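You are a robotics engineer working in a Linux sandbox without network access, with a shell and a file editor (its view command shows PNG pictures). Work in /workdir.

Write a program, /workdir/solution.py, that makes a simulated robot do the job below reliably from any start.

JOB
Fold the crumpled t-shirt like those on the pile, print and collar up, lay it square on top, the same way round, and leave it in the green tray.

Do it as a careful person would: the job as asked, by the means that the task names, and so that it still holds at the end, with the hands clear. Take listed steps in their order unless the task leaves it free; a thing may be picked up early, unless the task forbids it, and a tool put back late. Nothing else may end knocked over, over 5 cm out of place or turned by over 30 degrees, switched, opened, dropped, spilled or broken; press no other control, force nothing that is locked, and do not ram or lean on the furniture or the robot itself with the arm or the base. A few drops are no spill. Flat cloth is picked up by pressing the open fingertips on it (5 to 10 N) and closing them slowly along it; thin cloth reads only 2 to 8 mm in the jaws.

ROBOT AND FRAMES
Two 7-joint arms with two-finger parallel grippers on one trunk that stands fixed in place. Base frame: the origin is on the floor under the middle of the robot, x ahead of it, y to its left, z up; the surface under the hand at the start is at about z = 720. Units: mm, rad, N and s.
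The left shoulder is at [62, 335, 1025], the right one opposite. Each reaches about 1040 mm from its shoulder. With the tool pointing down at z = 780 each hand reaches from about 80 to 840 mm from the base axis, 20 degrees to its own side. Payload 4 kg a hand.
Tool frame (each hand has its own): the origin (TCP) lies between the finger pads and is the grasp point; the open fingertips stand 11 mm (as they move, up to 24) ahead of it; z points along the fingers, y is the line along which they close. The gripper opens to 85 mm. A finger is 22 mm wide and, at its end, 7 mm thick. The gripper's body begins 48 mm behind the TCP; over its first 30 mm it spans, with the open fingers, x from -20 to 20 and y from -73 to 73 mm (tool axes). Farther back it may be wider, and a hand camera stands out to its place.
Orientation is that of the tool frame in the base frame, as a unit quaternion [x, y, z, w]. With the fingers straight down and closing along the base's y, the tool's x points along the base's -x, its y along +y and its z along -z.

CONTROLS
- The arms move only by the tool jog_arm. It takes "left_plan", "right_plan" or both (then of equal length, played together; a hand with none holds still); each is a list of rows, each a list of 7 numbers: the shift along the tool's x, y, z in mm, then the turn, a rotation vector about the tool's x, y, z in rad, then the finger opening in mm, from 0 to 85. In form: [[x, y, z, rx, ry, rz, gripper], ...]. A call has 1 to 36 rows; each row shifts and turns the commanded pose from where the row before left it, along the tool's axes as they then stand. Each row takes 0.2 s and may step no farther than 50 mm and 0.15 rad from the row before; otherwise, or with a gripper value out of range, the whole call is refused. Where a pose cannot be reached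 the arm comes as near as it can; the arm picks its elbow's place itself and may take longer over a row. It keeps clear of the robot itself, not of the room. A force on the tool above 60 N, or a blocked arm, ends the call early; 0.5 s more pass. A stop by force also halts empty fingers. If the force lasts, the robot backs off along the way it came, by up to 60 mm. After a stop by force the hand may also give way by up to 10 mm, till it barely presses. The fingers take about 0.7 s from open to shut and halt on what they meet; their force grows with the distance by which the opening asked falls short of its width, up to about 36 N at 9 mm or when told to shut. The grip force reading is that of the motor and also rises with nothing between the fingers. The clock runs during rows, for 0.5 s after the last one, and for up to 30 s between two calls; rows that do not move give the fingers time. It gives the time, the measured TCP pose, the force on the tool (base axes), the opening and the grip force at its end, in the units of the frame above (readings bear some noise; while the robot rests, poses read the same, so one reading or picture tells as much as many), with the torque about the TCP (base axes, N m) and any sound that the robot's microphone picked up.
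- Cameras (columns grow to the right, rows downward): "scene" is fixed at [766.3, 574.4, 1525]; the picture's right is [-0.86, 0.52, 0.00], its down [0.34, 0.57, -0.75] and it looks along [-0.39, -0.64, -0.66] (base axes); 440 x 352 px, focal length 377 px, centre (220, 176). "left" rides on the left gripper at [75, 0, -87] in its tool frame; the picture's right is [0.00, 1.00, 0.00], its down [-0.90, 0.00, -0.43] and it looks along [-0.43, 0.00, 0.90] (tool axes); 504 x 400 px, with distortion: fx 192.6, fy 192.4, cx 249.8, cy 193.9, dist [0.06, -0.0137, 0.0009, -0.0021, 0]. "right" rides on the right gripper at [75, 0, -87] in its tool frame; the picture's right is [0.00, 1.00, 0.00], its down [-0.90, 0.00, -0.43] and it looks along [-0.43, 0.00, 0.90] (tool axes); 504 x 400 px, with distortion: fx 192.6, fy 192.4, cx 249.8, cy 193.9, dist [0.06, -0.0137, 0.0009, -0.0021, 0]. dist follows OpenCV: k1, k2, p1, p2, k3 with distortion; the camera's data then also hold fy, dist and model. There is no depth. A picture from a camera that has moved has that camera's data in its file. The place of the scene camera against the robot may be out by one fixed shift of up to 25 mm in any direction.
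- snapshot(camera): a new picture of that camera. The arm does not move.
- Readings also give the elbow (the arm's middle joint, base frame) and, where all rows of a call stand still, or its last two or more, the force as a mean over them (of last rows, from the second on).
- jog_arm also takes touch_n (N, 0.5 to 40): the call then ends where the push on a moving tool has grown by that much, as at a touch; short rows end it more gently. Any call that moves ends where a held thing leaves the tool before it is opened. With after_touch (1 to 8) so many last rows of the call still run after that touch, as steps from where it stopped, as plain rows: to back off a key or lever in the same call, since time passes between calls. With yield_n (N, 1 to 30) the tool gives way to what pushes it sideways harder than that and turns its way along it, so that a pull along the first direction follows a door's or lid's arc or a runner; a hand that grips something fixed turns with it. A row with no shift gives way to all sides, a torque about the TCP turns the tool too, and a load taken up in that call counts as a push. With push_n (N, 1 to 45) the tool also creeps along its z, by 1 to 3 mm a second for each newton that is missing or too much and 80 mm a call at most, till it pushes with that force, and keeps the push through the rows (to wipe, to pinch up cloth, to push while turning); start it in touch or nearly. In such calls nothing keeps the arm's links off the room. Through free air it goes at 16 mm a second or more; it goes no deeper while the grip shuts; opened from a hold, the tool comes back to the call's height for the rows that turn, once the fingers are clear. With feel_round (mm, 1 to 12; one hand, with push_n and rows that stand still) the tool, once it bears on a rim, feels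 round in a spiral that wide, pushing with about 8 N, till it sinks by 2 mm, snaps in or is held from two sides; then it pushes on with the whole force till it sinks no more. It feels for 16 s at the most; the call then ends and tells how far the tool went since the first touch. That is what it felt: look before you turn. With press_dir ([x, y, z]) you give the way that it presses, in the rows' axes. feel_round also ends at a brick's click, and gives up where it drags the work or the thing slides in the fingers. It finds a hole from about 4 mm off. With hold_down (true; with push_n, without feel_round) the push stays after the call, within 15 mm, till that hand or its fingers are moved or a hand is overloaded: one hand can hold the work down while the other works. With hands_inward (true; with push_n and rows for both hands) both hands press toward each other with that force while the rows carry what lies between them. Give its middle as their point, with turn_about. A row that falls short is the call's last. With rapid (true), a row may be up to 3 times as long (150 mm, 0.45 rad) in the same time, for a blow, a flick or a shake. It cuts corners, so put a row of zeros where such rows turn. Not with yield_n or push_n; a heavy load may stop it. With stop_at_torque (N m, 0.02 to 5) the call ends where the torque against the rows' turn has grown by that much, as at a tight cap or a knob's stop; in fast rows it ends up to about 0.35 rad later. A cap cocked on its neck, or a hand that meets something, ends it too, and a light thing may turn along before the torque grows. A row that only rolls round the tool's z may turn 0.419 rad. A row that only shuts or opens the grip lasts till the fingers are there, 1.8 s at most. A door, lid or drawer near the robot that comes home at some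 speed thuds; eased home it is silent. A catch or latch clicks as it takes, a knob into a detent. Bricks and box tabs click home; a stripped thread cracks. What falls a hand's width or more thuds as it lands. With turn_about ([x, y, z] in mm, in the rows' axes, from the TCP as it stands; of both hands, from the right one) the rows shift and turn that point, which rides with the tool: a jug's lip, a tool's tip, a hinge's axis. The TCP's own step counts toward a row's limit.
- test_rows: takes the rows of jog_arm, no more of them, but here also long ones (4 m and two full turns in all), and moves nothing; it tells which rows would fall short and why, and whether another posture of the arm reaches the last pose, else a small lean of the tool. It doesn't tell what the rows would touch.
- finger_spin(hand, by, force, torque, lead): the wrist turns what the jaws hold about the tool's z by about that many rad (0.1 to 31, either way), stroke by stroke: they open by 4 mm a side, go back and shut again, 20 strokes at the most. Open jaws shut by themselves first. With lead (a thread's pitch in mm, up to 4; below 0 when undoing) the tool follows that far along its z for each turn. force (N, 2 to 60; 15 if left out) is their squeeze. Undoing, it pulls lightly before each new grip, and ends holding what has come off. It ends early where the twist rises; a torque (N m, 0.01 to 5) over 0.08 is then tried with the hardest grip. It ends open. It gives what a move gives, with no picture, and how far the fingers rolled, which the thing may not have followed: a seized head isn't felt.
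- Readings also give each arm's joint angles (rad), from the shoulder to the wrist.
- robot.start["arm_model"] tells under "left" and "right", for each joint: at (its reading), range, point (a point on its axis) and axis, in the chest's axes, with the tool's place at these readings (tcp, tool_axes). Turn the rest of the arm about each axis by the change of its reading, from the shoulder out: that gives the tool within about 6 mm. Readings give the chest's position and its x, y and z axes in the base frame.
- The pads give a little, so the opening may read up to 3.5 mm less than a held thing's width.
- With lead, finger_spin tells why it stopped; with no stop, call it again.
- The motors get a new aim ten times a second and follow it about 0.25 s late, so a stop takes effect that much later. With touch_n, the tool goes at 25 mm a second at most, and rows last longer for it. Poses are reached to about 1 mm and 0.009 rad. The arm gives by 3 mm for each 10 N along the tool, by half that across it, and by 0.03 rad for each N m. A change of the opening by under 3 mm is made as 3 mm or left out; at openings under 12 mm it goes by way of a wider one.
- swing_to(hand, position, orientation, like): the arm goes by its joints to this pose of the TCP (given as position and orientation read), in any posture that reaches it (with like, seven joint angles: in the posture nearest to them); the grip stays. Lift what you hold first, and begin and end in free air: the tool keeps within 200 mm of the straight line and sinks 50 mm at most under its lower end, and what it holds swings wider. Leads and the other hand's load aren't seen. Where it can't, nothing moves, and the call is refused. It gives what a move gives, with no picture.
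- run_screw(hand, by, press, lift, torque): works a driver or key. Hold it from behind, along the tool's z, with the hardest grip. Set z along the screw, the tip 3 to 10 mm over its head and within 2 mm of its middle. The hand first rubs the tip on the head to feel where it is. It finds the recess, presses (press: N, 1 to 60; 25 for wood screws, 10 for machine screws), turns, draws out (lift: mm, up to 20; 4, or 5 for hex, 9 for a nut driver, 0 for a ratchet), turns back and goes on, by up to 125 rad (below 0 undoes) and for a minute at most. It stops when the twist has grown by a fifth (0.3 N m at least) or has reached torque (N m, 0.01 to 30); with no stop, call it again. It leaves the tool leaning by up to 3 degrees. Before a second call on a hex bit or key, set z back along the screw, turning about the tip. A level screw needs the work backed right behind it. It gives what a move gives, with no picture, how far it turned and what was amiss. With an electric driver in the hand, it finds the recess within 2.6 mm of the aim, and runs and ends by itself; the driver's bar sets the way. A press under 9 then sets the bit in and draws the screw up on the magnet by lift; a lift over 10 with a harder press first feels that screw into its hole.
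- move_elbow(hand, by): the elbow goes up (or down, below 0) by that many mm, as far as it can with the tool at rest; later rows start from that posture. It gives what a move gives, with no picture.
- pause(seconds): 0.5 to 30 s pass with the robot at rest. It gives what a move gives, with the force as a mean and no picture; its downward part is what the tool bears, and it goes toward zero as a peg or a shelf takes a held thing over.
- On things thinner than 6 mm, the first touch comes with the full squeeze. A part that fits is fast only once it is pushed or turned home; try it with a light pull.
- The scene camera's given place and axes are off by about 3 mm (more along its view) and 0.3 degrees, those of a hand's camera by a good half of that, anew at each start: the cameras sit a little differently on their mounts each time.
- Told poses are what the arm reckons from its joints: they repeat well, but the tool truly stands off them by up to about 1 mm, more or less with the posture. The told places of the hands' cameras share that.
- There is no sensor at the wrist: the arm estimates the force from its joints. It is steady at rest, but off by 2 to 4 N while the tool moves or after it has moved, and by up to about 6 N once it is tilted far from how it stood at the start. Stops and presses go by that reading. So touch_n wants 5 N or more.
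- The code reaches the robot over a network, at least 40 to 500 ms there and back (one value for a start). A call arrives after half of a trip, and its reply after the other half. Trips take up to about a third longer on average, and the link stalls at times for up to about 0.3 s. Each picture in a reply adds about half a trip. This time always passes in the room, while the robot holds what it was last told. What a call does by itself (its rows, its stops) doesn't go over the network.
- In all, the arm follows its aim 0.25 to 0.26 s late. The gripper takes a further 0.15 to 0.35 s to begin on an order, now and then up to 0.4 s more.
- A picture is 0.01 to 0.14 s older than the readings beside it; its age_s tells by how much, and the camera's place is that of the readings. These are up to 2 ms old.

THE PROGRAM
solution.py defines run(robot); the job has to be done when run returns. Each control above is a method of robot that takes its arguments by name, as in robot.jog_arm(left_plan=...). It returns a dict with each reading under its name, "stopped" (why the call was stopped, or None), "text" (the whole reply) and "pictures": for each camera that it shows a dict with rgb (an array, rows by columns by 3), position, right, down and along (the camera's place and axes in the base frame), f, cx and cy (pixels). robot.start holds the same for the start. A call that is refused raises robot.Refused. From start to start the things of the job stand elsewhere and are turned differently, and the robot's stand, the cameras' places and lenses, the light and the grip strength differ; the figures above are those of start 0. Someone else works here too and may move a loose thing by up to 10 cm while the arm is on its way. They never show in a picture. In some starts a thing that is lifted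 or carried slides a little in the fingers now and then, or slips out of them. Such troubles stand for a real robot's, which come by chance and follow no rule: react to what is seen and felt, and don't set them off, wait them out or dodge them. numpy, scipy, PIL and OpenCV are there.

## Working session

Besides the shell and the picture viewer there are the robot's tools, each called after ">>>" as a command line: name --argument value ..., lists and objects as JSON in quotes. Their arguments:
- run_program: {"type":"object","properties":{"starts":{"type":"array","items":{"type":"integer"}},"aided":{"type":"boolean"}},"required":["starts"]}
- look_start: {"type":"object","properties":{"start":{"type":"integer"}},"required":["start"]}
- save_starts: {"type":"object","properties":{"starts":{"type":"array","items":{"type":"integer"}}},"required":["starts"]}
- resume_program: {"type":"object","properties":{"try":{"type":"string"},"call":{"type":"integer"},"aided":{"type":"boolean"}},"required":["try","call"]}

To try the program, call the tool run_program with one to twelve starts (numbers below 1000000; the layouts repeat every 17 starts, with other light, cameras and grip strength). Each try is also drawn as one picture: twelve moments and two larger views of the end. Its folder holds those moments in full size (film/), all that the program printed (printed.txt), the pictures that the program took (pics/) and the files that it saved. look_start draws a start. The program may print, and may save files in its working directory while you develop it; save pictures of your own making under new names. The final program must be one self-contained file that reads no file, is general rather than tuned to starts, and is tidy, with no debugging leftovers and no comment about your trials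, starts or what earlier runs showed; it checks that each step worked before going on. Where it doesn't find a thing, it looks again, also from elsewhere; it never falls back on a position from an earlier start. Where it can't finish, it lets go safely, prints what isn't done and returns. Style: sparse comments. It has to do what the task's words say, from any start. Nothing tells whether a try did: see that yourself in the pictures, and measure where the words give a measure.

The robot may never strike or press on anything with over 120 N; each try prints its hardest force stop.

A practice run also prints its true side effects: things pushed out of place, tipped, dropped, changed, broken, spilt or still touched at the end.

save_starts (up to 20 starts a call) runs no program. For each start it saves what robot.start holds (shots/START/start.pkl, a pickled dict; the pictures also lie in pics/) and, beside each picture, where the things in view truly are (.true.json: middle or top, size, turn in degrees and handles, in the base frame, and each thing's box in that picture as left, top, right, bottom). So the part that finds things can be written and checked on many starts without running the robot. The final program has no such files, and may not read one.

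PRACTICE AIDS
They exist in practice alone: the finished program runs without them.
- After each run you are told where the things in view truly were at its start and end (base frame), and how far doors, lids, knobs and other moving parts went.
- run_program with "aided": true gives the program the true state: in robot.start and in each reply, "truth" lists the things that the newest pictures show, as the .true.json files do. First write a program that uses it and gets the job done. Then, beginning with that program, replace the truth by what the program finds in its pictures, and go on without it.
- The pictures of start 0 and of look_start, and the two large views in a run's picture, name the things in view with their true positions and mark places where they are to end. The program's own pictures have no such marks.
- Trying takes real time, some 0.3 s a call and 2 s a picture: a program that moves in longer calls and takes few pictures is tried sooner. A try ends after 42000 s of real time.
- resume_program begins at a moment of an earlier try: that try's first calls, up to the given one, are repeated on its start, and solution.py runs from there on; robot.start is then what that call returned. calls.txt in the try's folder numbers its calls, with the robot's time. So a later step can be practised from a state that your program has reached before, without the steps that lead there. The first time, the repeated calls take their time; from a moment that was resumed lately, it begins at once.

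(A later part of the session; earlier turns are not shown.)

```bash
cd /workdir && ls && wc -l src/*.py solution.py && cat src/a_base.py
```

```text
build.py
old
pics
runs
shots
solution.py
src
start0
w
   306 src/a_base.py
   252 src/b_sight.py
   174 src/c_shirt.py
   240 src/d_plan.py
    37 src/debug.py
   475 src/e_job.py
  1421 solution.py
  2905 total
"""Spread a crumpled t-shirt on the table, fold it like those on the pile and lay it on top."""
import contextlib
import itertools
import math

import cv2
import numpy as np
from scipy import ndimage
from scipy.spatial.transform import Rotation

HANDS = ('left', 'right')
SIDE = {'left': 1, 'right': -1}
SHOULDER = {'left': np.array([62.0, 335, 1025]), 'right': np.array([62.0, -335, 1025])}
UPPER_ARM, FOREARM = 420.6, 314.5
LINK_RADII = [56] * 9 + [70, 66, 62, 56, 52, 50, 50, 50, 50]
TIP = 24.0          # shut fingertips ahead of the TCP
HAND = 334.0        # shut fingertips ahead of the wrist
TABLE = 720.0
EMPTY = 1.0         # shut fingers read less than this with nothing in them
TWIST = 2.72        # how far the last joint may be turned


class Trouble(Exception):
    """A step did not work."""


class NoWay(Trouble):
    """The hands cannot make a move; nothing has been touched."""


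class Halted(Trouble):
    """The robot ended a move short of its goal."""


def unit(v):
    return np.divide(v, max(math.hypot(*v), 1e-9))


def heading(angle):
    return np.array([np.cos(angle), np.sin(angle)])


def angle_of(v):
    return float(np.arctan2(v[1], v[0]))


def left_of(v):
    return np.array([-v[1], v[0]])


def frame_of(way):
    """Rows: this way and the way to its left."""
    return np.array([way, left_of(way)])


def wrap(angle):
    return (angle + np.pi) % (2 * np.pi) - np.pi


def dist(a, b):
    return math.dist(np.ravel(a), np.ravel(b))


# ---------------------------------------------------------------- arms
# A pose is [x, y, z of the fingertips, yaw, lean x, lean y, opening]. The yaw is the heading of the
# camera's side of the hand; the lean is the way the fingers point off the vertical, in rad.

def pose(xy, z, yaw, lean=(0, 0), gap=0):
    return np.array([xy[0], xy[1], z, yaw, lean[0], lean[1], gap], float)


FAST, CARRY = 110, 80       # mm a row
PARK = {hand: pose((470, 400 * SIDE[hand]), 1040, 0, gap=85) for hand in HANDS}


def altered(p, shift=(0, 0), up=0, turn=0, lean=(0, 0), gap=None):
    q = p + [shift[0], shift[1], up, turn, lean[0], lean[1], 0]
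    if gap is not None:
        q[6] = gap
    return q


def axes(p):
    c, s = np.cos(p[3]), np.sin(p[3])
    return cv2.Rodrigues(np.array([p[5], -p[4], 0.0]))[0] @ [[c, s, 0], [s, -c, 0], [0, 0, -1]]


def pointing(p):
    tilt = np.hypot(p[4], p[5])
    return np.append(p[4:6] * np.sinc(tilt / np.pi), -np.cos(tilt))


def skeleton(hand, p):
    """Shoulder, raised elbow, wrist and fingertips."""
    shoulder, wrist = SHOULDER[hand], p[:3] - HAND * pointing(p)
    span = min(dist(wrist, shoulder), UPPER_ARM + FOREARM - 1)
    way = unit(wrist - shoulder)
    along = (UPPER_ARM ** 2 - FOREARM ** 2 + span ** 2) / (2 * span)
    rise = np.sqrt(max(UPPER_ARM ** 2 - along ** 2, 0))
    return np.array([shoulder, shoulder + along * way + rise * unit([0, 0, 1] - way[2] * way), wrist, p[:3]])


def camera_of(p):
    return p[:3] + axes(p) @ (80, 0, -111)


def reachable(hand, p):
    shoulder, elbow, wrist, tip = skeleton(hand, p)
    bend = np.arccos(np.clip(unit(wrist - elbow) @ unit(tip - wrist), -1, 1))
    return 275 < dist(wrist, shoulder) < 708 and bend < 1.92 and camera_of(p)[2] > TABLE + 70


def hand_for(xy):
    return 'left' if xy[1] > 0 else 'right'


def outward(hand, xy):
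    return unit(np.asarray(xy)[:2] - SHOULDER[hand][:2])


def facing(xy):
    """The way both arms together face to work at a place."""
    return unit(np.add(xy, [300, 0]))


def leaned(hand, p, level=False):
    """The pose with the least added lean that the arm reaches. A `level` lean keeps both fingertips as low."""
    way = outward(hand, p)
    if dist(skeleton(hand, p)[2], SHOULDER[hand]) < 300:
        way = -way
    if level:
        way = np.sign(way @ heading(p[3])) * heading(p[3])
    for tilt in np.arange(0, 0.75 if level else 1.25, 0.03):
        q = altered(p, lean=tilt * way)
        if reachable(hand, q):
            return q
    raise Trouble(f'the {hand} hand does not reach {np.round(p[:3])}')


def twist(hand, xy, yaw):
    """How far the last joint is from the middle of its range."""
    return abs(yaw - angle_of(outward(hand, xy)))


def balls(hand, p):
    """Centres and radii of balls that cover an arm with its gripper and camera."""
    shoulder, elbow, wrist, tip = skeleton(hand, p)
    knuckle = 22 + p[6] / 7
    on_hand = np.array([(0, y, -z, 39) for y in (knuckle, -knuckle) for z in (75, 115)]
                       + [(0, 0, -z, 50) for z in (165, 205, 250, 290)]
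                       + [(84, y, -111, 27) for y in (-25, 0, 25)]
                       + [(0, y * p[6] / 2, -15, 18) for y in (1, -1)])
    links = np.vstack([np.linspace(shoulder, elbow, 9), np.linspace(elbow, wrist, 9)])
    return np.vstack([links, tip + on_hand[:, :3] @ axes(p).T]), np.concatenate([LINK_RADII, on_hand[:, 3]])


def arm_gap(poses):
    """Room between the two arms."""
    (left, left_radii), (right, right_radii) = (balls(hand, poses[hand]) for hand in HANDS)
    return float((np.linalg.norm(left[:, None] - right, axis=2) - left_radii[:, None] - right_radii).min())


def settled(poses, firm=None, room=3):
    """Both hands' poses, leaned as far as reach and the room between the arms demand. A firm hand does not give way."""
    left, right = (poses[hand][:2] for hand in HANDS)
    line, side = unit(left - right), left_of(facing((left + right) / 2))
    for apart in (unit(line + 0.8 * side), line, side):
        with contextlib.suppress(Trouble):
            for tilt in np.arange(0, 0.7, 0.03):
                tried = {hand: leaned(hand, altered(poses[hand], lean=-SIDE[hand] * (hand != firm) * tilt * apart))
                         for hand in HANDS}
                if arm_gap(tried) > room:
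                    return tried
    if firm:
        return settled(poses, None, room)
    raise Trouble('the arms would meet or not reach')


def between(a, b, step, turn):
    """Evenly spaced poses from a to b."""
    rows = 1
    for hand in b:
        swing = dist(a[hand][3:6], b[hand][3:6])
        rows = max(rows, int(np.ceil((dist(a[hand][:3], b[hand][:3]) + TIP * swing) / step)), int(np.ceil(swing / turn)))
    return [{hand: a[hand] + (b[hand] - a[hand]) * k / rows for hand in b} for k in range(1, rows + 1)]


def route(start, legs, firm, room, haste):
    """The rows of each leg. A leg is a pace in mm a row and the poses of the hands that move."""
    for pace, goal in legs:
        goal = {**start, **goal}
        yield [settled(row, firm, room) for row in between(start, goal, haste * pace, haste * 0.34)]
        start = goal


class Arms:
    def __init__(self, robot):
        self.robot, self.state, self.at = robot, robot.start, {}
        for hand in HANDS:
            roll = self.state[hand + '_joint angles'][6]
            self.at[hand] = self.measured(hand, -SIDE[hand] * roll, min(85, self.width(hand)))

    def width(self, hand):
        return self.state[hand + '_width']

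    def squeeze(self, hand):
        return self.state[hand + '_grip_force']

    def wait(self):
        self.state = self.robot.pause(seconds=0.5)

    def force(self, hand):
        return np.array(self.state[hand + '_contact_force'])

    def measured(self, hand, near_yaw, gap):
        frame = Rotation.from_quat(self.state[hand + '_orientation']).as_matrix()
        z = frame[:, 2]
        lean = unit(z[:2]) * np.arccos(np.clip(-z[2], -1, 1))
        x = Rotation.from_rotvec([-lean[1], lean[0], 0]).apply(frame[:, 0])
        tip = self.state[hand + '_position'] + TIP * z
        return pose(tip, tip[2], near_yaw + wrap(angle_of(x) - near_yaw), lean, gap)

    def raise_elbows(self):
        for hand in HANDS:
            elbow = skeleton(hand, self.at[hand])[1]
            sag = float(elbow[2] - self.state[hand + '_elbow'][2])
            if dist(elbow, self.state[hand + '_elbow']) > 75 and sag > 5:
                with contextlib.suppress(self.robot.Refused):
                    self.state = self.robot.move_elbow(hand=hand, by=sag)
                    log('ELBOW', hand, sag); log_move(self, [self.at], {})  #D

    def right_shoulders(self):
        """Park the empty hands and swing an arm whose shoulder has turned over back to the usual posture."""
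        over = [hand for hand in HANDS if np.abs(self.state[hand + '_joint angles'])[[0, 2]].max() > 2.1
                or self.state[hand + '_joint angles'][1] < -0.4]
        for hand in over:
            self.go((FAST, PARK))
            azimuth = angle_of(outward(hand, PARK[hand]))
            like = [-SIDE[hand] * azimuth, 0.3, 0, 1.5, 0, 1.3, SIDE[hand] * azimuth]
            with contextlib.suppress(self.robot.Refused):
                self.state = self.robot.swing_to(hand=hand, position=list(map(float, self.state[hand + '_position'])),
                                                 orientation=list(map(float, self.state[hand + '_orientation'])), like=like)
                log('SWING', hand); log_move(self, [self.at], {})  #D
        return bool(over)

    def approach(self, poses):
        """Bring the empty hands to these poses, in the elbow-up posture that the plans assume."""
        self.go((FAST, poses))
        if self.right_shoulders():
            self.go((FAST, poses))
        self.raise_elbows()

    def go(self, *legs, firm=None):
        """Follow the legs; where the robot halts to keep its arms apart, go on in shorter steps and with more room."""
        for room, haste in ((3, 1), (15, 0.4), (35, 0.25), (55, 0.25)):
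            rows = list(route(self.at, legs, firm, room, haste))
            try:
                return self.play(sum(rows, []), rapid=True)
            except Halted:
                log('HALTED')  #D
                misses = [min(sum(dist(row[hand][:3], self.at[hand][:3]) for hand in HANDS) for row in leg) for leg in rows]
                legs = legs[np.argmin(misses):]
                self.raise_elbows()
        raise Trouble('the arms do not get to their places')

    def play(self, rows, pressing=False, tolerant=False, **options):
        step, turn = (140, 0.43) if options.get('rapid') else (46, 0.14)
        track = []
        for row in rows:
            track += between(track[-1] if track else self.at, row, step, turn)
        for first in range(0, len(track), 36):
            self._jog(track[first:first + 36], pressing, tolerant or 'touch_n' in options, options)

    def _jog(self, track, pressing, tolerant, options):
        plans = {}
        for hand in track[0]:
            poses = [self.at[hand]] + [row[hand] for row in track]
            frames = [axes(p) for p in poses]
            tcps = [p[:3] - TIP * f[:, 2] for p, f in zip(poses, frames)]
            plans[hand + '_plan'] = [
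                [*(frames[i].T @ (tcps[i + 1] - tcps[i])).tolist(),
                 *Rotation.from_matrix(frames[i].T @ frames[i + 1]).as_rotvec().tolist(),
                 float(np.clip(poses[i + 1][6], 0, 85))] for i in range(len(track))]
        try:
            self.state = self.robot.jog_arm(**plans, **options)
        except self.robot.Refused as refusal:
            raise Trouble(f'a move was refused: {refusal}')
        log_move(self, track, options)  #D
        short = False
        for hand, goal in track[-1].items():
            nearest = min([self.at[hand]] + [row[hand] for row in track],
                          key=lambda p: dist(axes(p), Rotation.from_quat(self.state[hand + '_orientation']).as_matrix()))
            now = self.measured(hand, nearest[3], goal[6])
            miss = dist(now[:3], goal[:3]) + 100 * dist(now[3:6], goal[3:6])
            short |= miss > 25
            self.at[hand] = now if self.state['stopped'] or miss > (25 if pressing else 7) else goal
        if self.state['stopped'] and not tolerant:
            raise Trouble(f"a move was {self.state['stopped']}")
        if short and not tolerant:
            raise Halted('a pose is out of reach')

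    def pictures(self, *cameras):
        """New pictures, taken with the hands at rest, since a picture is older than the place told with it."""
        self.wait()
        return [log_snap(camera, self.robot.snapshot(camera=camera)) for camera in cameras]  #D
        return [self.robot.snapshot(camera=camera)['pictures'][camera] for camera in cameras]
```

```bash
cd /workdir && cat src/e_job.py
```

```text
# ---------------------------------------------------------------- the job

PATIENCE = 1400     # s after which nothing more is begun


class Job:
    def __init__(self, robot):
        self.arms = Arms(robot)
        self.bins, self.homes = {}, {}
        self.table = self.stage = self.way = self.pile = None
        self.in_basket, self.used_tips, self.leeway, self.setbacks = True, [], 1.0, 0

    def may_go_on(self, reserve=0):
        return self.arms.state['t'] + reserve < PATIENCE and self.setbacks < 30

    # ---- looking

    def look(self, centre, apart=170):
        """Views from both hands over a place on the table."""
        ahead = facing(centre)
        self.arms.go((FAST, {hand: pose(centre - 90 * ahead + SIDE[hand] * apart * left_of(ahead), 1120,
                                        angle_of(ahead), 0.2 * ahead, 85) for hand in HANDS}))
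        return [View(picture) for picture in self.arms.pictures(*HANDS)]

    def peer(self, centre, z=940):
        """Two close views from one hand."""
        hand = hand_for(centre)
        ahead, views = outward(hand, centre), []
        for side in (-50, 50):
            spot = leaned(hand, pose(centre - 25 * ahead + side * left_of(ahead), z, angle_of(ahead), 0.2 * ahead, 85))
            self.arms.go((FAST, {**PARK, hand: altered(spot, -300 * (spot[4:6] - 0.2 * ahead))}))
            views.append(View(*self.arms.pictures(hand)))
        return views

    def survey(self):
        views = []
        for centre, apart in (((570, 0), 330), ((700, 0), 470), ((450, 0), 470)):
            views += self.look(np.array(centre, float), apart)
            bins = {kind: container(views, kind) for kind in RIM}
            if all(mask is not None for mask in bins.values()):
                self.bins, self.table = bins, table_top(views, bins['basket'] | bins['tray'])
                return
        raise Trouble('the basket and the tray were not both found')

    def see(self, kind):
        """Close views of the basket or the tray, wherever it stands now."""
        for _ in range(3):
            expected = middle_of(self.bins[kind])
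            views = self.peer(expected)
            found = container(views, kind)
            if found is None:
                self.survey()
                continue
            self.bins[kind] = found
            if dist(middle_of(found), expected) < 45:
                return views
        raise Trouble(f'the {kind} is not found')

    def see_pile(self):
        views = self.see('tray')
        try:
            self.pile = pile_in(views, self.bins['tray'])
        except Trouble:
            self.pile = pile_in(self.peer(middle_of(self.bins['tray']), 1000), self.bins['tray'])
        log('pile', self.pile.centre, angle_of(self.pile.way), self.pile.size, self.pile.z, self.pile.local(self.pile.bar))  #D

    def see_cloth(self, centre, z=TABLE + 4):
        """Views and outline of the cloth on the bare table; the outline is None without any."""
        bare = self.table & (depth_in(self.bins['tray'] | self.bins['basket']) < -10)
        for _ in range(2):
            views = self.look(centre)
            mask = cloth_in(views, z, bare)
            if area(mask) < 9000:
                return views, None
            seen_from, centre = centre, np.clip(middle_of(mask), (420, -300), (700, 300))
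            if dist(centre, seen_from) < 150:
                break
        return views, mask

    def walls(self):
        return np.minimum(*(np.abs(depth_in(mask)) for mask in self.bins.values()))

    # ---- pinching and carrying

    def nip(self, opened, shut, feel):
        """Press the open fingers on the cloth and close them along it."""
        arms = self.arms
        firm = next(iter(opened)) if len(opened) == 1 else None
        holding = {hand: altered(p, up=6) for hand, p in arms.at.items() if hand not in opened and p[6] == 0}
        arms.go((50, {**holding, **{hand: altered(p, up=feel or 30) for hand, p in opened.items()}}),
                *([] if feel else [(15, opened)]), firm=firm)
        if feel:
            arms.play([{hand: altered(p, up=-3) for hand, p in opened.items()}], touch_n=6)
        relax = {hand: np.clip((arms.force(hand)[2] - 8) / 3.3, 0, 15) for hand in opened}
        eased = {hand: altered(shut[hand], up=max(arms.at[hand][2] - p[2], 0) + relax[hand]) for hand, p in opened.items()}
        arms.play(between(arms.at, eased, 5, 1), pressing=True, tolerant=True)
        for _ in range(2):
            if any(arms.width(hand) > 9 and arms.squeeze(hand) < 25 for hand in opened):
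                arms.wait()
        log('pinched', *[arms.width(hand) for hand in opened], *[arms.squeeze(hand) for hand in opened])  #D

    def pinch(self, carry, feel):
        """Take the cloth at the grips: one hand after the other where both cannot stand upright, deeper after a miss."""
        arms, grips = self.arms, carry.grips
        ready = {**carry.shut, **{hand: grip.opening(carry.shut[hand]) for hand, grip in grips.items()}}
        arms.approach({hand: altered(p, up=130 * (hand in grips)) for hand, p in ready.items()})
        for hands in [list(grips)] if min(arm_gap(ready), arm_gap(carry.shut)) > 3 else [[hand] for hand in grips]:
            for deeper in (0, 7, 14):
                shut = {hand: altered(carry.shut[hand], deeper * grips[hand].inward, -deeper / 7) for hand in hands}
                if deeper:
                    arms.go((50, {hand: altered(arms.at[hand], up=30, gap=grips[hand].gap + deeper) for hand in hands}))
                self.nip({hand: grips[hand].opening(p, 1.5 * deeper) for hand, p in shut.items()}, shut, feel)
                hands = [hand for hand in hands if arms.width(hand) < grips[hand].least]
                if not hands:
                    break
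            else:
                raise Trouble('a pinch came up empty')

    def take(self, grips, paths, feel=0):
        """Pinch and follow the best of the paths. The last `feel` mm down to the cloth go by touch."""
        carry = Carry(self.arms.at, grips, paths, self.walls())
        self.pinch(carry, feel)
        self.arms.go(*carry.legs)
        log_snap('scene', self.arms.robot.snapshot(camera='scene'))  #D
        log('carried', *[self.arms.width(hand) for hand in carry.grips])  #D
        return carry

    def release(self, carry):
        """Open the fingers and draw them off the cloth, the way they were going."""
        at, earlier, end = self.arms.at, carry.legs[-3][1], carry.legs[-1][1]
        if min(self.arms.width(hand) for hand in end) < EMPTY:
            raise Trouble('the shirt slipped from the fingers')
        self.used_tips = [at[hand][:2] for hand in end]
        ways = {hand: unit(end[hand][:2] - earlier[hand][:2]) for hand in end}
        self.arms.go((FAST, {hand: altered(at[hand], gap=22) for hand in ways}),
                     (14, {hand: altered(at[hand], 22 * way, 8, gap=26) for hand, way in ways.items()}),
                     (60, {hand: altered(at[hand], 35 * way, 110, gap=40) for hand, way in ways.items()}))

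    def let_go(self):
        """Set down on the stage whatever hangs from the hands, open them and lift them clear."""
        arms = self.arms
        holding = {hand: p for hand, p in arms.at.items() if p[6] == 0 and p[2] > TABLE + 120}
        with contextlib.suppress(Trouble):
            if holding:
                shift = self.stage - np.mean([p[:2] for p in holding.values()], 0)
                over = {hand: pose(p[:2] + shift, max(p[2], 1000), p[3]) for hand, p in holding.items()}
                arms.go((CARRY, {**PARK, **over}), (60, {hand: pose(p, TABLE + 60, p[3]) for hand, p in over.items()}))
        with contextlib.suppress(Trouble):
            arms.play([{hand: altered(p, gap=max(p[6], 30)) for hand, p in arms.at.items()}], tolerant=True)
            arms.go((60, {hand: altered(p, up=max(0, 900 - p[2])) for hand, p in arms.at.items()}))
            arms.right_shoulders()

    def recover(self, trouble):
        print(f'Trying again: {trouble}.')
        log('TROUBLE', trouble)  #D
        self.setbacks += 1
        self.let_go()

    # ---- making room

    def slide(self, kind, views, centre, way):
        """Take the basket or the tray by its rim and slide it to this place and way round."""
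        arms, box = self.arms, Box(self.bins[kind])
        turn = wrap(2 * (angle_of(way) - angle_of(box.way))) / 2
        hand, poses = rim_hold(kind, box, centre, turn, cloth_in(views, RIM[kind] - 15, self.bins[kind]))
        start, end = poses[0], poses[-1]
        arms.approach({**PARK, hand: altered(start, up=150, gap=34)})
        arms.go((60, {hand: altered(start, up=35, gap=34)}))
        arms.play([{hand: altered(start, gap=34)}], touch_n=12)
        if arms.at[hand][2] > start[2] + 8:
            raise Trouble(f'the fingers met something at the rim of the {kind}')
        arms.go((FAST, {hand: start}))
        if arms.width(hand) < EMPTY:
            raise Trouble(f'the fingers missed the rim of the {kind}')
        self.homes.setdefault(kind, box)
        arms.go(*[(40, {hand: p}) for p in poses[1:] + [end]], firm=hand)
        arms.go((FAST, {hand: altered(end, gap=30)}), (60, {hand: altered(end, up=120, gap=30)}))
        self.bins[kind] = painted(centre + (outline(self.bins[kind]) - box.centre) @ frame_of(heading(turn)))

    def make_room(self):
        """Slide the basket, and the tray if need be, off a stage on which the shirt can lie flat."""
        self.see_pile()
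        for _ in range(4):
            views = self.see('basket')
            shifts, self.stage, self.way = arrange(self.table, self.bins, self.pile)
            log('stage', shifts['basket'], self.stage, angle_of(self.way), 'tray', shifts['tray'])  #D
            try:
                for kind, shift in shifts.items():
                    if shift.any():
                        box = Box(self.bins[kind])
                        self.move_to(kind, box.centre + shift, box.way, views if kind == 'basket' else None)
                return
            except Trouble as trouble:
                self.recover(trouble)
                self.see('tray')
        raise Trouble('no room could be made on the table')

    def move_to(self, kind, centre, way, views=None):
        self.slide(kind, views or self.see(kind), centre, way)
        self.see(kind)
        box = Box(self.bins[kind])
        log('slid', kind, box.centre - centre, box.way @ left_of(way))  #D
        if box.offset(centre, way) > 20:
            raise Trouble(f'the {kind} did not go where it was slid')

    def put_back(self, kind, home):
        """Slide the basket or the tray to where it stood before, unless it is there."""
        for _ in range(3):
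            try:
                views = self.see(kind)
                if Box(self.bins[kind]).offset(home.centre, home.way) > 12:
                    self.move_to(kind, home.centre, home.way, views)
                return
            except Trouble as trouble:
                self.recover(trouble)
        raise Trouble(f'the {kind} is not back in its place')

    # ---- spreading

    def draw_out(self, grip, feel=30):
        """Lift the shirt by one tip and lay it out as a strip."""
        paths = []
        for travel in (self.way, -self.way):
            turn = wrap(angle_of(travel) - angle_of(-grip.inward))
            for angle, cost in ((0, 0.3), (turn, 0)):
                paths.append((lay_path([grip], self.stage + 205 * travel, travel, angle, 430, drag=40, rise=70), cost))
        self.used_tips.append(grip.point)
        self.release(self.take([grip], paths, feel))

    def spread(self, grips, keep, travels, hang, slack):
        """Lift the shirt by two grips and lay it flat. `keep` is the way of travel that keeps the same face up."""
        paths = []
        for travel, way in itertools.product(travels, keep):
            end = self.stage + (hang - 10) / 2 * travel
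            paths += [(lay_path(grips, end, travel, turn, hang, slack=slack), 0) for turn in turns_between(way, travel)]
        self.release(self.take(grips, paths))

    def spread_by(self, shirt, hold):
        grips = shirt.grips(hold)
        collar = -1 if hold == 'hem' else 1
        out = collar * left_of(unit(grips[1].point - grips[0].point))
        hang = {'hem': 365, 'shoulders': 335, 'sleeves': 275}[hold]
        self.spread(grips, [out if shirt.bar is None else -out], [collar * self.way], hang, 6)

    def spread_ends(self, grips):
        out = left_of(unit(grips[1].point - grips[0].point))
        self.spread(grips, [out, -out], [left_of(self.way), -left_of(self.way)], 290, 15)

    def first_way(self, moves):
        """Make the first of the moves that the hands can make, and give its name."""
        for name, move, *arguments in moves:
            with contextlib.suppress(NoWay):
                log('MOVE', name)  #D
                move(*arguments)
                return name
        raise Trouble('no part of the shirt can be pinched')

    def tip_moves(self, mask, **options):
        """Moves that draw the shirt out by a tip; one that has just been held or missed comes last."""
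        tips = loose_tips(mask, **options)
        tips.sort(key=lambda tip: sum(dist(tip.point, used) < 90 for used in self.used_tips))
        return [('tip', self.draw_out, tip) for tip in tips]

    def fetch(self):
        """Bring the shirt to the stage from the basket, or else off the pile."""
        heap = cloth_in(self.see('basket'), TABLE + 12, self.bins['basket'])
        self.in_basket = area(heap) > 5000
        self.first_way(self.tip_moves(heap, z=TABLE + 4) if self.in_basket else self.pile_moves())
        self.in_basket = False

    def pile_moves(self):
        """Moves that take the shirt off the pile where it lies thickest, well inside the pile's edges."""
        views = self.see('tray')
        box = Box(self.bins['tray'])
        spots = spots_round(box.centre, box.way, 90, 70)
        heights = blurred(relief(views, spots), 8)
        log('HEAP', heights.min(), heights.max())  #D
        if heights.max() < self.pile.z + 7:
            raise Trouble('the shirt is not found')
        spot = spots.reshape(-1, 2)[heights.argmax()]
        outward_way = unit(spot - box.centre + box.way)
        return [('pile', self.draw_out, Grip(spot - 16 * outward_way, outward_way, 16, self.pile.z), 70)]

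    def find(self):
        """The shirt, if it is on the table."""
        for centre in (self.stage, (520, 300), (520, -300)):
            views, mask = self.see_cloth(np.array(centre, float))
            if mask is not None:
                return Shirt(views, mask)
        return None

    def spreading_moves(self, shirt, made, idle):
        """Moves in the order of their promise, after those made, of which the last `idle` changed nothing."""
        holds = [hold for hold in HOLDS if shirt.exposure(hold) < (18 if shirt.score > 0.45 else 12)
                 and idle < (1 if hold == made[-1] else 3)]
        holds.sort(key=lambda hold: (hold == 'sleeves', hold == made[-1]))
        moves, ends = [(hold, self.spread_by, shirt, hold) for hold in holds], shirt.ends()
        log('ends', dist(ends[0].point, ends[1].point), 'idle', idle)  #D
        if made[-1] != 'ends' and dist(ends[0].point, ends[1].point) > (300 if made[-2:] == ['tip', 'tip'] else 350):
            trusted = shirt.score > (0.45 if area(shirt.mask) > 80000 else 0.5)
            moves.insert(len(moves) if trusted else 0, ('ends', self.spread_ends, ends))
        return moves + self.tip_moves(shirt.mask)

    def unfold(self):
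        """Spread the shirt until it lies flat on its face."""
        made, before, idle = ['tip'], 0, 0
        while self.may_go_on():
            try:
                shirt = None if self.in_basket else self.find()
                if shirt is None:
                    self.fetch()
                    continue
                log('SHIRT', shirt.score, shirt.centre, angle_of(shirt.way), 'flaw', shirt.flaw(), 'wr', 100 * shirt.wrinkles(), 'area', area(shirt.mask), 'bar', shirt.bar, *[x for h in HOLDS for x in (h, shirt.exposure(h))])  #D
                if shirt.flat_on_its_face(np.clip(0.75 + 0.04 * len(made), 1, 1.4)):
                    return shirt
                idle, before = (idle + 1) * (abs(area(shirt.mask) - before) < 0.04 * before), area(shirt.mask)
                made.append(self.first_way(self.spreading_moves(shirt, made, idle)))
            except Trouble as trouble:
                self.recover(trouble)
        raise Trouble('the shirt does not come to lie flat')

    # ---- folding

    def demand(self, fault, *measures):
        """Each measure is a deviation and its limit; the limits widen a little from attempt to attempt."""
        log('CHECK', fault, *[np.array([np.abs(deviation).max(), limit]) for deviation, limit in measures])  #D
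        forced(fault)  #D
        if any(np.abs(deviation).max() > limit * self.leeway for deviation, limit in measures):
            raise Trouble(fault)

    def see_again(self, centre, z=TABLE + 4):
        views, mask = self.see_cloth(centre, z)
        if mask is None:
            raise Trouble('the shirt is not on the table')
        return views, mask

    def draw_in(self, shirt, side, aims):
        """Pull the held flap on until its crease lies on the lines. Each hand watches the levels of its aim."""
        arms, inward = self.arms, -side * left_of(shirt.way)
        for _ in range(5):
            pulls = {}
            for (hand, (line, levels)), picture in zip(aims.items(), arms.pictures(*aims)):
                crease = shirt.crease(View(picture, SHUT_FINGER), side, levels)
                if crease is not None:
                    pulls[hand] = np.clip(1.8 * (crease - line), -10, 22)
                _T[hand] = f'{hand} {line:.0f} {crease} {pulls.get(hand, 0):.0f}'  #D
            log('DRAW', *[_T[hand] for hand in aims])  #D
            if max(pulls.values(), default=0) < 5:
                return
            arms.go((20, {hand: altered(arms.at[hand], pull / 2 * inward, abs(pull) / 4) for hand, pull in pulls.items()}),
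                    (20, {hand: altered(arms.at[hand], pull * inward) for hand, pull in pulls.items()}))

    def fold_side(self, shirt, side, lines, heights):
        """Fold one side in, on a line that lies so far from the middle at the hem and at the sleeve."""
        grips = [shirt.grip_at((HEM[0] + 24, side * HEM[1]), (0, -side), 18, watch=shirt.way),
                 shirt.grip_at((SLEEVE[0], side * SLEEVE[1]), (0, -side), 24)]

        def arcs(shortfalls):
            return fold_path(grips, [shirt.place(shirt.local(grip.point) * [1, -1] + (0, side * (2 * line + short)))
                                     for grip, line, short in zip(grips, lines, shortfalls)], heights)

        # The flap is first held short of its goal; a slanted pinch gathers a pleat and has to stop shorter still.
        shortfalls = np.array([14, 26])
        draft = Carry(self.arms.at, grips, arcs(shortfalls), self.walls())
        slants = [abs(heading(draft.shut[hand][3]) @ grip.inward) for hand, grip in draft.grips.items()]
        carry = self.take(grips, arcs(shortfalls + np.minimum(np.multiply(slants, (30, 60)), (18, 55))))
        self.draw_in(shirt, side, dict(zip(carry.grips, zip(lines, (np.arange(-184, -60, 2), np.arange(40, 150, 2))))))
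        self.release(carry)
        folded, other = (0, 1) if side > 0 else (1, 0)
        span, far_side = shirt.span(), shirt.sides()[other, :4]
        shirt.update(*self.see_again(shirt.centre))
        sides = shirt.sides()
        log('FOLDED', sides[0], '|', sides[1])  #D
        self.demand('the shirt moved as a side was folded', (shirt.span() - span, 15), (sides[other, :4] - far_side, 12))
        self.demand('a side fold is crooked', (sides[folded] - np.linspace(*lines, len(LEVELS)), 18))

    def fold_over(self, shirt):
        """Fold the collar end over to the hem."""
        shirt.centre_between_sides()
        corner = shirt.sides()[:, -1].mean() - 20
        grips = [shirt.grip_at((184, side * corner), (-1, 0), 31, z=TABLE - 2, swivel=0.4, least=1.5) for side in (1, -1)]
        goals = [shirt.place(shirt.local(grip.point) * [-1, 1] - (12, 0)) for grip in grips]
        self.release(self.take(grips, fold_path(grips, goals, (20, 20), arch=0.3)))

    def see_bundle(self, centre, way):
        bundle = Bundle(*self.see_again(centre, TABLE + 12), TABLE + 20, way)
        log('BUNDLE', bundle.centre, angle_of(bundle.way), bundle.size, bundle.local(bundle.bar))  #D
        self.demand('the folded shirt is not like those on the pile', (bundle.size - self.pile.size - 3, 18),
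                    (bundle.local(bundle.bar)[1], 16), (bundle.overhang(bundle.edge), 13))
        return bundle

    def fold(self, shirt):
        """Fold both sides in and the shirt over. The upper flap goes in farther at the shoulder, where it loosens."""
        half = self.pile.width / 2 - 1
        self.fold_side(shirt, 1, (half, half), (14, 18))
        self.fold_side(shirt, -1, (half, half - 7), (14, 28))
        self.fold_over(shirt)
        return self.see_bundle(shirt.place((-100, 0)), -shirt.way)

    # ---- stacking

    def bring_tray(self, bundle):
        """Slide the tray to where both hands can lay the folded shirt on the pile."""
        self.see_pile()
        box, grips, options = Box(self.bins['tray']), bundle.grips(), []
        for cost, centre, turn in docks(self.table, self.bins, bundle.mask, angle_of(self.pile.way) - angle_of(bundle.way)):
            with contextlib.suppress(NoWay):
                rim_hold('tray', box, centre, turn, self.pile.mask)
                paths = stack_paths(grips, bundle, centre, self.pile.way @ frame_of(heading(turn)), self.pile.z)
                options.append((cost + 100 * Carry(self.arms.at, grips, paths, None).cost, centre, turn))
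                log('dock', cost, centre, turn, options[-1][0])  #D
        if not options:
            raise Trouble('the tray cannot be brought within reach of both hands')
        _, centre, turn = min(options, key=lambda option: option[0])
        log('DOCK', centre, turn)  #D
        if turn or dist(centre, box.centre) > 15:
            self.move_to('tray', centre, box.way @ frame_of(heading(turn)))
            self.see_pile()

    def check_pile(self):
        """The new shirt must cover the pile, smooth, of its size, within its edges and with the print in the same place."""
        views, pile = self.see('tray'), self.pile
        log_snap('scene', self.arms.robot.snapshot(camera='scene'))  #D
        top = pile_in(views, self.bins['tray'])
        low, high = np.percentile(relief(views, spots_round(pile.centre, pile.way, *pile.size - 48)), (2, 98))
        log('TOP', top.z, low, high, pile.local(top.centre), top.size, pile.local(top.bar), top.way @ left_of(pile.way))  #D
        if low < pile.z + 5:
            raise Trouble('the shirt does not cover the pile')
        along, across = pile.local(top.bar) - pile.local(pile.bar)
        self.demand('the shirt does not lie neatly on the pile', (high - low, 27), (pile.overhang(top.edge), 22),
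                    (top.size - pile.size, 18), (along, 26), (across, 16),
                    (wrap(angle_of(top.way) - angle_of(pile.way)), 0.14))

    def stack(self, bundle):
        self.bring_tray(bundle)
        bundle = self.see_bundle(bundle.centre, bundle.way)
        grips = bundle.grips()
        self.release(self.take(grips, stack_paths(grips, bundle, self.pile.centre, self.pile.way, self.pile.z)))
        log('STACKED')  #D

    def work(self):
        self.survey()
        self.make_room()
        aside = Box(self.bins['tray'])
        for attempt in itertools.count():
            self.leeway, reserve = 1 + 0.1 * min(attempt, 4), 0
            try:
                if attempt:
                    self.put_back('tray', aside)
                self.stack(self.fold(self.unfold()))
                reserve = 350       # the shirt comes off the pile again only with time to fold it anew
                return self.check_pile()
            except Trouble as trouble:
                if not self.may_go_on(reserve):
                    raise
                self.recover(trouble)


def run(robot):
    debug_start(robot)  #D
    job = Job(robot)
    try:
        job.work()
    except Trouble as trouble:
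        print(f'Not done: the shirt is not folded neatly on the pile; {trouble}.')
        log('TROUBLE', trouble)  #D
        job.let_go()
    for kind in ('tray', 'basket'):
        try:
            if kind in job.homes:
                job.put_back(kind, job.homes[kind])
        except Trouble as trouble:
            print(f'Not done: {trouble}.')
    with contextlib.suppress(Trouble):
        job.arms.go((FAST, PARK))
```

```bash
cd /workdir && cat w/ed.py && cat src/debug.py && cat build.py && cat w/mall.sh && cat src/d_plan.py
```

```text
def sub(f,a,b,n=1):
    s=open(f).read(); assert s.count(a)>=1,(f,a); open(f,'w').write(s.replace(a,b) if n==0 else s.replace(a,b,n))
def between(f,a,b,new):
    s=open(f).read(); i=s.index(a); j=s.index(b,i) if b else len(s); open(f,'w').write(s[:i]+new+s[j:])
A,B,C,D,E,G='src/a_base.py','src/b_sight.py','src/c_shirt.py','src/d_plan.py','src/e_job.py','src/debug.py'


import time as _time, os as _os
_T = {'real': _time.time(), 't': 0}
VARIANT = {}
def debug_start(robot):
    _os.makedirs('/tmp/variants', exist_ok=True)
    for n in range(9999):
        try: _os.mkdir('/tmp/variants/%d' % n); break
        except FileExistsError: pass
    VARIANT.update(fail=FAILS[n % len(FAILS)])
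    log('VARIANT', VARIANT)
FAILS = [None]
PATIENCE = 800
def forced(fault):
    if VARIANT.get('fail') and fault.startswith(VARIANT['fail']):
        VARIANT['fail'] = None; raise Trouble('FORCED ' + fault)
def _f(v): return ' '.join(str(int(round(x))) if abs(x) > 9 else '%.2f' % x for x in np.nan_to_num(np.ravel(v), posinf=9999))
def log(*a):
    with open('log.txt', 'a') as f: print(*[_f(x) if isinstance(x, (np.ndarray, float, np.floating)) else x for x in a], file=f)
def log_move(arms, track, options):
    L = arms.state; now = _time.time()
    log(' . t%.1f dt%.1f r%.0f n%d' % (L['t'], L['t'] - _T['t'], now - _T['real'], len(track)), *[
        '%s[%s e%.0f F%s w%.1f g%.0f el%.0f]' % (h[0], _f(g[:4])+' l%.2f' % math.hypot(*g[4:6]), dist(arms.measured(h, g[3], 0)[:3], g[:3]), ','.join('%.0f' % x for x in arms.force(h)), arms.width(h), arms.squeeze(h), dist(L[h + '_elbow'], skeleton(h, g)[1])) for h, g in track[-1].items()], (L['stopped'] or '')[:90])
    log('  joints', *[' '.join('%.2f' % x for x in L[h + '_joint angles']) + ' |' for h in HANDS])
    _T.update(real=now, t=L['t'])
    for ln in L['text'].split('\n'):
        if ln and not ln.startswith(('t:', 'left_', 'right_', 'chest', 'left joints', 'right joints', 'stopped', 'stops so far')): log('    >', ln[:250])
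def log_snap(camera, reply):
    _T['pic'] = _T.get('pic', 0) + 1; log('  pic', _T['pic'], camera)
    for x in reply.get('truth') or []:
        if x['name'].startswith('folded') and x['centre'][2] > 745 and _T.get('pile') != x['centre']: log('  truepile', x['centre'], x['yaw']); _T['pile'] = x['centre']
        if x['name'] == 'yellow t-shirt':
            line = ' '.join('%s=%s' % (k, _f(v) if not isinstance(v, str) else v) for k, v in x.items() if k not in ('name', 'box'))
            if line != _T.get('line'): log('  truth', line)
            _T['line'] = line
    return reply['pictures'][camera]
import sys,re,glob
# build.py [final] [extra files]: joins src/[a-z]_*.py into solution.py; '#D' lines and debug.py only in debug builds
final='final' in sys.argv; files=[a for a in sys.argv[1:] if a.endswith('.py')] or sorted(glob.glob('src/[a-z]_*.py'))
s='\n\n'.join(open(f).read() for f in files)
if final: s=''.join(l for l in s.splitlines(True) if not l.rstrip().endswith('#D'))
else: s+=open('src/debug.py').read()
open('solution.py','w').write(s)
cd /workdir; export OMP_NUM_THREADS=1 OPENBLAS_NUM_THREADS=1
echo ${@:-$(seq 0 16)} | tr ' ' '\n' | xargs -P2 -I{} sh -c 'python3 w/mock.py {} > /tmp/mock{}.txt 2>&1'
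for n in ${@:-$(seq 0 16)}; do grep -v 'MOCK short' /tmp/mock$n.txt | tail -4; echo "   short: $(grep -c 'MOCK short' /tmp/mock$n.txt)" $(grep -E '^(VARIANT|arrange|DOCK|stage|MOVE|TROUBLE|SWING)' /tmp/mock/$n/log.txt | cut -c1-50 | sed 's/MOVE //' | tr '\n' ',') ; done
# ---------------------------------------------------------------- planning
# A station is (pace, the held points as x, y, z, how far they have turned since the pinch).

STAGE = np.array([(a * x, b * y) for x, y in ((235, 0), (225, 70), (205, 140), (140, 185), (74, 222), (0, 222), (90, 70))
                  for a in (1, -1) for b in (1, -1)], float)


class Grip:
    """A pinch `bite` mm inside an edge: one finger pins the cloth, the other sweeps the edge up to it.

    The fingers may close up to `swivel` askew; the camera should be on the side toward `watch`.
    A pinch that reads less than `least` has missed."""

    def __init__(self, edge, inward, bite, z=TABLE, swivel=1.6, watch=(0, 0), least=EMPTY):
        self.point, self.inward, self.gap = edge + bite * inward, inward, bite + 20
        self.z, self.swivel, self.watch, self.least = z, swivel, watch, least

    def opening(self, shut, wider=0):
        """The open pose from which the fingers close to this one."""
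        closing, gap = axes(shut)[:, 1], self.gap + wider
        shift = -gap / 2 * (closing[:2] @ self.inward) * closing
        return altered(shut, shift[:2], shift[2], gap=gap)

    def poses(self, hand, walls):
        """Costs and poses of the ways to pinch here."""
        for off, half_turns in itertools.product((0, 0.35, -0.35, 0.7, -0.7, 1.1, -1.1, 1.5), range(-2, 2)):
            yaw = angle_of(self.inward) + off + np.pi * (half_turns + 0.5)
            if abs(off) > self.swivel or twist(hand, self.point, yaw) > TWIST:
                continue
            shut = pose(self.point, self.z, yaw)
            try:
                shut[4:6] = leaned(hand, self.opening(leaned(hand, shut, True)), True)[4:6]
            except Trouble:
                continue
            knuckles = self.opening(shut)[:2] + np.outer(np.linspace(-1, 1, 7), left_of(heading(yaw))) * (self.gap / 2 + 20)
            if walls is None or sample(walls, knuckles).min() > 14:
                yield 0.7 * abs(off) + 2 * math.hypot(*shut[4:6]) - 0.4 * heading(yaw) @ self.watch, shut


class Carry:
    """The best way to pinch at the grips and take them through the stations of one of the paths."""

    def __init__(self, at, grips, paths, walls):
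        poses = {(hand, i): list(grip.poses(hand, walls)) for hand in HANDS for i, grip in enumerate(grips)}
        best = np.inf
        for hands, (path, extra) in itertools.product(itertools.permutations(HANDS, len(grips)), paths):
            try:
                cost, shut, legs = self.tried(at, hands, path, poses)
            except Trouble:
                continue
            if cost + extra < best:
                best, self.grips, self.shut, self.legs = cost + extra, dict(zip(hands, grips)), shut, legs
        if best == np.inf:
            raise NoWay('the hands cannot make the move')
        self.cost = best
        log('carry', list(self.grips), best, *self.shut.values())  #D

    @staticmethod
    def tried(at, hands, path, poses):
        if len(hands) == 2:
            for _, points, _ in path:
                line = SIDE[hands[0]] * (points[0, :2] - points[1, :2])
                if unit(line) @ left_of(facing(points[:, :2].mean(0))) < -0.45:
                    raise Trouble('the arms would cross')
        total, shut, close = 0, dict(PARK), dist(path[0][1][0], path[0][1][-1]) < 200
        for i, hand in enumerate(hands):
            options = []
            for cost, p in poses[hand, i]:
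                wound = max(twist(hand, points[i], p[3] + turn) for _, points, turn in path)
                toward = unit(path[0][1][1 - i, :2] - p[:2]) @ heading(p[3]) if len(hands) == 2 else 0
                lean = leaned(hand, pose(path[-1][1][i], path[-1][1][i, 2], 0))[4:6]
                under = max(0, -lean @ heading(p[3] + path[-1][2]))
                if wound < TWIST and under < 0.35:
                    cost += 0.08 * abs(p[3] - at[hand][3]) + (0.15 + 0.4 * close) * toward + under + max(wound - 2.3, 0)
                    options.append((cost, p))
            if not options:
                raise Trouble('no pinch suits')
            cost, shut[hand] = min(options, key=lambda option: option[0])
            total += cost
        total += 0.5 * max(dist(p, shut[other]) for hand in hands for other, p in settled(shut, hand).items())
        legs = [(pace, {hand: pose(points[i], points[i, 2], shut[hand][3] + turn) for i, hand in enumerate(hands)})
                for pace, points, turn in path]
        leans = [max(math.hypot(*p[4:6]) for p in settled({**PARK, **goal}).values()) for _, goal in legs]
        return total + 0.5 * max(leans) + leans[-1] + 0.15 * abs(path[-1][2]), shut, legs


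def turns_between(way, goal):
    """The turns, either way round, that the wrists could make from one way to another."""
    turns = wrap(angle_of(goal) - angle_of(way)) + np.array([0, -2, 2]) * np.pi
    return turns[np.abs(turns) < 3.7]


def lay_path(grips, end, travel, turn, hang, floor=TABLE, drag=55, slack=0, rise=35, pace=CARRY):
    """Lift what hangs from the grips, turn it, and draw it out along `travel` till they are round `end`."""
    points = np.array([grip.point for grip in grips])
    middle = points.mean(0)
    spread = points - middle
    taut = spread * (1 + slack / max(dist(points[0], points[-1]), 1))
    start, top = end - (hang + drag) * travel, floor + hang + rise
    slow = 0.45 * pace

    def station(pace, centre, z, share, offsets=taut):
        spots = centre + offsets @ frame_of(heading(share * turn))
        return pace, np.column_stack([spots, np.full(len(grips), z)]), share * turn

    path = [station(slow, middle, grips[0].z + 35, 0, spread), station(pace, middle, top, 0)]
    path += [station(pace, middle + k * (start - 20 * travel - middle), top, k) for k in (0.25, 0.5, 0.75, 1)]
    return path + [station(slow, start - 10 * travel, floor + hang + 10, 1),
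                   station(slow, start + 0.3 * hang * travel, floor + 0.75 * hang, 1),
                   station(slow, end - 30 * travel, floor + 35, 1), station(slow, end, floor + 12, 1)]


def stack_paths(grips, bundle, centre, way, z):
    """Paths that lay the folded shirt on a pile with this centre, way to the collar and height."""
    behind = -bundle.local(grips[0].point)[0]
    end = centre - (behind + 10) * way      # the pinch gathers up the end, and the rest hangs out longer
    hang = bundle.length / 2 + behind
    return [(lay_path(grips, end, -way, turn, hang, z + 7, drag=36, slack=4, rise=55, pace=50), 0)
            for turn in turns_between(bundle.way, way)]


def fold_path(grips, goals, heights, arch=0.36):
    """Arcs that bring the grips over to their goals, to end at these heights above the table."""
    path = []
    for phase in np.linspace(0, np.pi, 9)[1:]:
        share = (1 - np.cos(phase)) / 2
        rows = [(*(grip.point + share * (goal - grip.point)),
                 TABLE + share * height + np.sin(phase) * (arch * dist(goal, grip.point) + 4))
                for grip, goal, height in zip(grips, goals, heights)]
        path.append((60, np.array(rows), 0))
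    return [(path, 0)]


def strain(centres, way):
    """How far the hands would have to stretch or cramp to fold a shirt that lies at these centres."""
    frame, cost = frame_of(way), 0
    near = -np.sign(frame[1, 0])
    for hand in HANDS:
        if SIDE[hand] * way[1] > 0:
            own = [(74, 205), (74, -205), (165, -110 * near), (-160, 70 * near)]
        else:
            own = [(-180, 125), (-180, -125), (140, 100 * near)]
        reach = np.linalg.norm(centres[:, None] + own @ frame - SHOULDER[hand][:2], axis=2)
        cost += 0.5 * np.clip(reach.max(1) - 670, 0, None) + 0.6 * np.clip(280 - reach.min(1), 0, None)
    return cost


def stages(table, tray):
    """Costs, centres and ways to the collar of the places where the hands could spread and fold the shirt."""
    centres, on_table, found = np.mgrid[400:701:12, -300:421:12].reshape(2, -1).T, depth_in(table), []
    for angle in np.radians(np.arange(40, 141, 10)):
        way = np.sign(tray[1]) * heading(angle)
        cost = crowding(on_table, centres[:, None] + STAGE @ frame_of(way), 29) + strain(centres, way)
        cost += 70 * np.abs(angle - np.pi / 2 - np.arctan2(centres[:, 1], centres[:, 0]))
        cost += 0.03 * np.linalg.norm(centres - [510, 0], axis=1) + 0.25 * np.clip(np.abs(centres[:, 1]) - 100, 0, None)
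        found.append(np.column_stack([cost, centres, np.tile(way, (len(cost), 1))]))
    found = np.vstack(found)
    found = found[found[:, 0].argsort()[:4000]]
    return found[:, 0], found[:, 1:3], found[:, 3:]


def crowding(room, outlines, margin):
    return 0.3 * np.clip(margin - sample(room, outlines).min(-1), 0, None) ** 2


def slides(mask, table):
    """The shifts that keep the basket or the tray on the table and within one hand's reach."""
    rim, middle, on_table = outline(mask)[::5], middle_of(mask), depth_in(table)
    shifts = [np.array([x, side * y], float) for x in (0, -70, 70, 140, 210) for side in (1, -1) for y in range(80, 561, 30)]
    return [np.zeros(2)] + [
        shift for shift in shifts if sample(on_table, rim + shift).min() > -15
        and any(dist(middle, shoulder[:2]) < 760 and 340 < dist(middle + shift, shoulder[:2]) < 660
                for shoulder in SHOULDER.values())]


def docks(table, bins, cloth, swing):
    """Costs, centres and turns of places for the tray within both hands' reach, beside the folded shirt.

    With the tray as it stands, the hands would have to turn the shirt by `swing`."""
    room = np.minimum.reduce([depth_in(table) + 10, -depth_in(bins['basket']) - 25, -depth_in(cloth) - 62])
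    middle = Box(bins['tray']).centre
    rim = beads(outline(bins['tray']), 25)[0] - middle
    centres = np.vstack([middle, np.mgrid[400:761:20, -420:421:20].reshape(2, -1).T])
    reach = np.max([np.linalg.norm(centres - shoulder[:2], axis=1) for shoulder in SHOULDER.values()], 0)
    travel = np.linalg.norm(centres - middle, axis=1)
    base = 0.5 * np.clip(reach - 640, 0, None) + 0.02 * travel + 15 * (travel > 0)
    for turn in (0, 0.4, -0.4, 0.8, -0.8, 1.25, -1.25):
        swept = np.hstack([middle + k * (centres - middle)[:, None] + rim @ frame_of(heading(k * turn))
                           for k in np.linspace(0.15, 1, 8)])
        cost = base + crowding(room, swept, 0) + 25 * abs(turn) + 150 * max(abs(wrap(swing + turn)) - 1.7, 0)
        yield cost.min(), centres[cost.argmin()], turn


def arrange(table, bins, pile):
    """How far to slide the basket and then the tray aside, and the centre and way of the stage that this leaves."""
    base, centres, ways = stages(table, pile.centre)
    outlines = centres[:, None] + STAGE[:, :1] * ways[:, None] + STAGE[:, 1:] * ways[:, None, ::-1] * [-1, 1]
    room, costs = {kind: -depth_in(mask) for kind, mask in bins.items()}, {}
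    for kind, margin in (('basket', 46), ('tray', 54)):
        costs[kind] = [(shift, crowding(room[kind], outlines - shift, margin) + 15 * shift.any() + 0.03 * math.hypot(*shift))
                       for shift in slides(bins[kind], table)]
    rim, steps, options = outline(bins['basket'])[::8], np.linspace(0.25, 1, 4)[:, None, None], []
    for first, one in costs['basket']:
        if first.any() and sample(room['tray'], rim + steps * first).min() < 20:
            continue
        totals = [(base + one + other, second) for second, other in costs['tray']
                  if not second.any() or sample(room['tray'], rim + first - steps * second).min() >= 20]
        total, second = min(totals, key=lambda option: option[0].min())
        options.append((total.min(), {'basket': first, 'tray': second}, centres[total.argmin()], ways[total.argmin()]))
    best = (np.inf,)
    for cost, shifts, centre, way in sorted(options, key=lambda option: option[0])[:30]:
        if cost < best[0]:
            moved = {kind: painted(outline(bins[kind]) + shift) for kind, shift in shifts.items()}
            bundle = painted(centre + np.array([(0, 90), (-195, 90), (-195, -90), (0, -90)]) @ frame_of(way))
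            cost += min(dock[0] for dock in docks(table, moved, bundle, angle_of(pile.way) - angle_of(-way)))
            best = min(best, (cost, shifts, centre, way), key=lambda option: option[0])
    log('arrange', best[0], min(option[0] for option in options))  #D
    return best[1:]


def rim_hold(kind, box, centre, turn, heap):
    """The hand, and its poses on the rim as it slides a container to this centre and turns it."""
    off_cloth, options = -depth_in(heap), []
    shares = np.linspace(0, 1, 2 + int(abs(turn) / 0.14))
    for normal, half in zip((*frame_of(box.way), *-frame_of(box.way)), np.tile(box.size / 2, 2)):
        for along, hand in itertools.product((0, -35, 35, -70, 70), HANDS):
            arm = (half - 3) * normal + along * left_of(normal)
            spots = np.array([box.centre + k * (centre - box.centre) + arm @ frame_of(heading(k * turn)) for k in shares])
            if sample(off_cloth, spots[0]) < 24 or spots[:, 0].max() > FAR - 60:
                continue
            for cost, p in Grip(spots[0], -normal, 0, RIM[kind] - 22, swivel=0).poses(hand, None):
                poses = [pose(spot, p[2], p[3] + k * turn, p[4:6] @ frame_of(heading(k * turn)))
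                         for k, spot in zip(shares, spots)]
                if all(reachable(hand, q) and twist(hand, q, q[3]) < TWIST for q in poses):
                    lever = abs(arm @ left_of(unit(centre - box.centre)))
                    away = np.linalg.norm(spots - (450, 300 * SIDE[hand]), axis=1).max()
                    options.append((cost + 0.1 * abs(p[3]) + 0.003 * lever + 0.002 * away, hand, poses))
    if not options:
        raise NoWay(f'the {kind} cannot be slid there')
    return min(options, key=lambda option: option[0])[1:]
```

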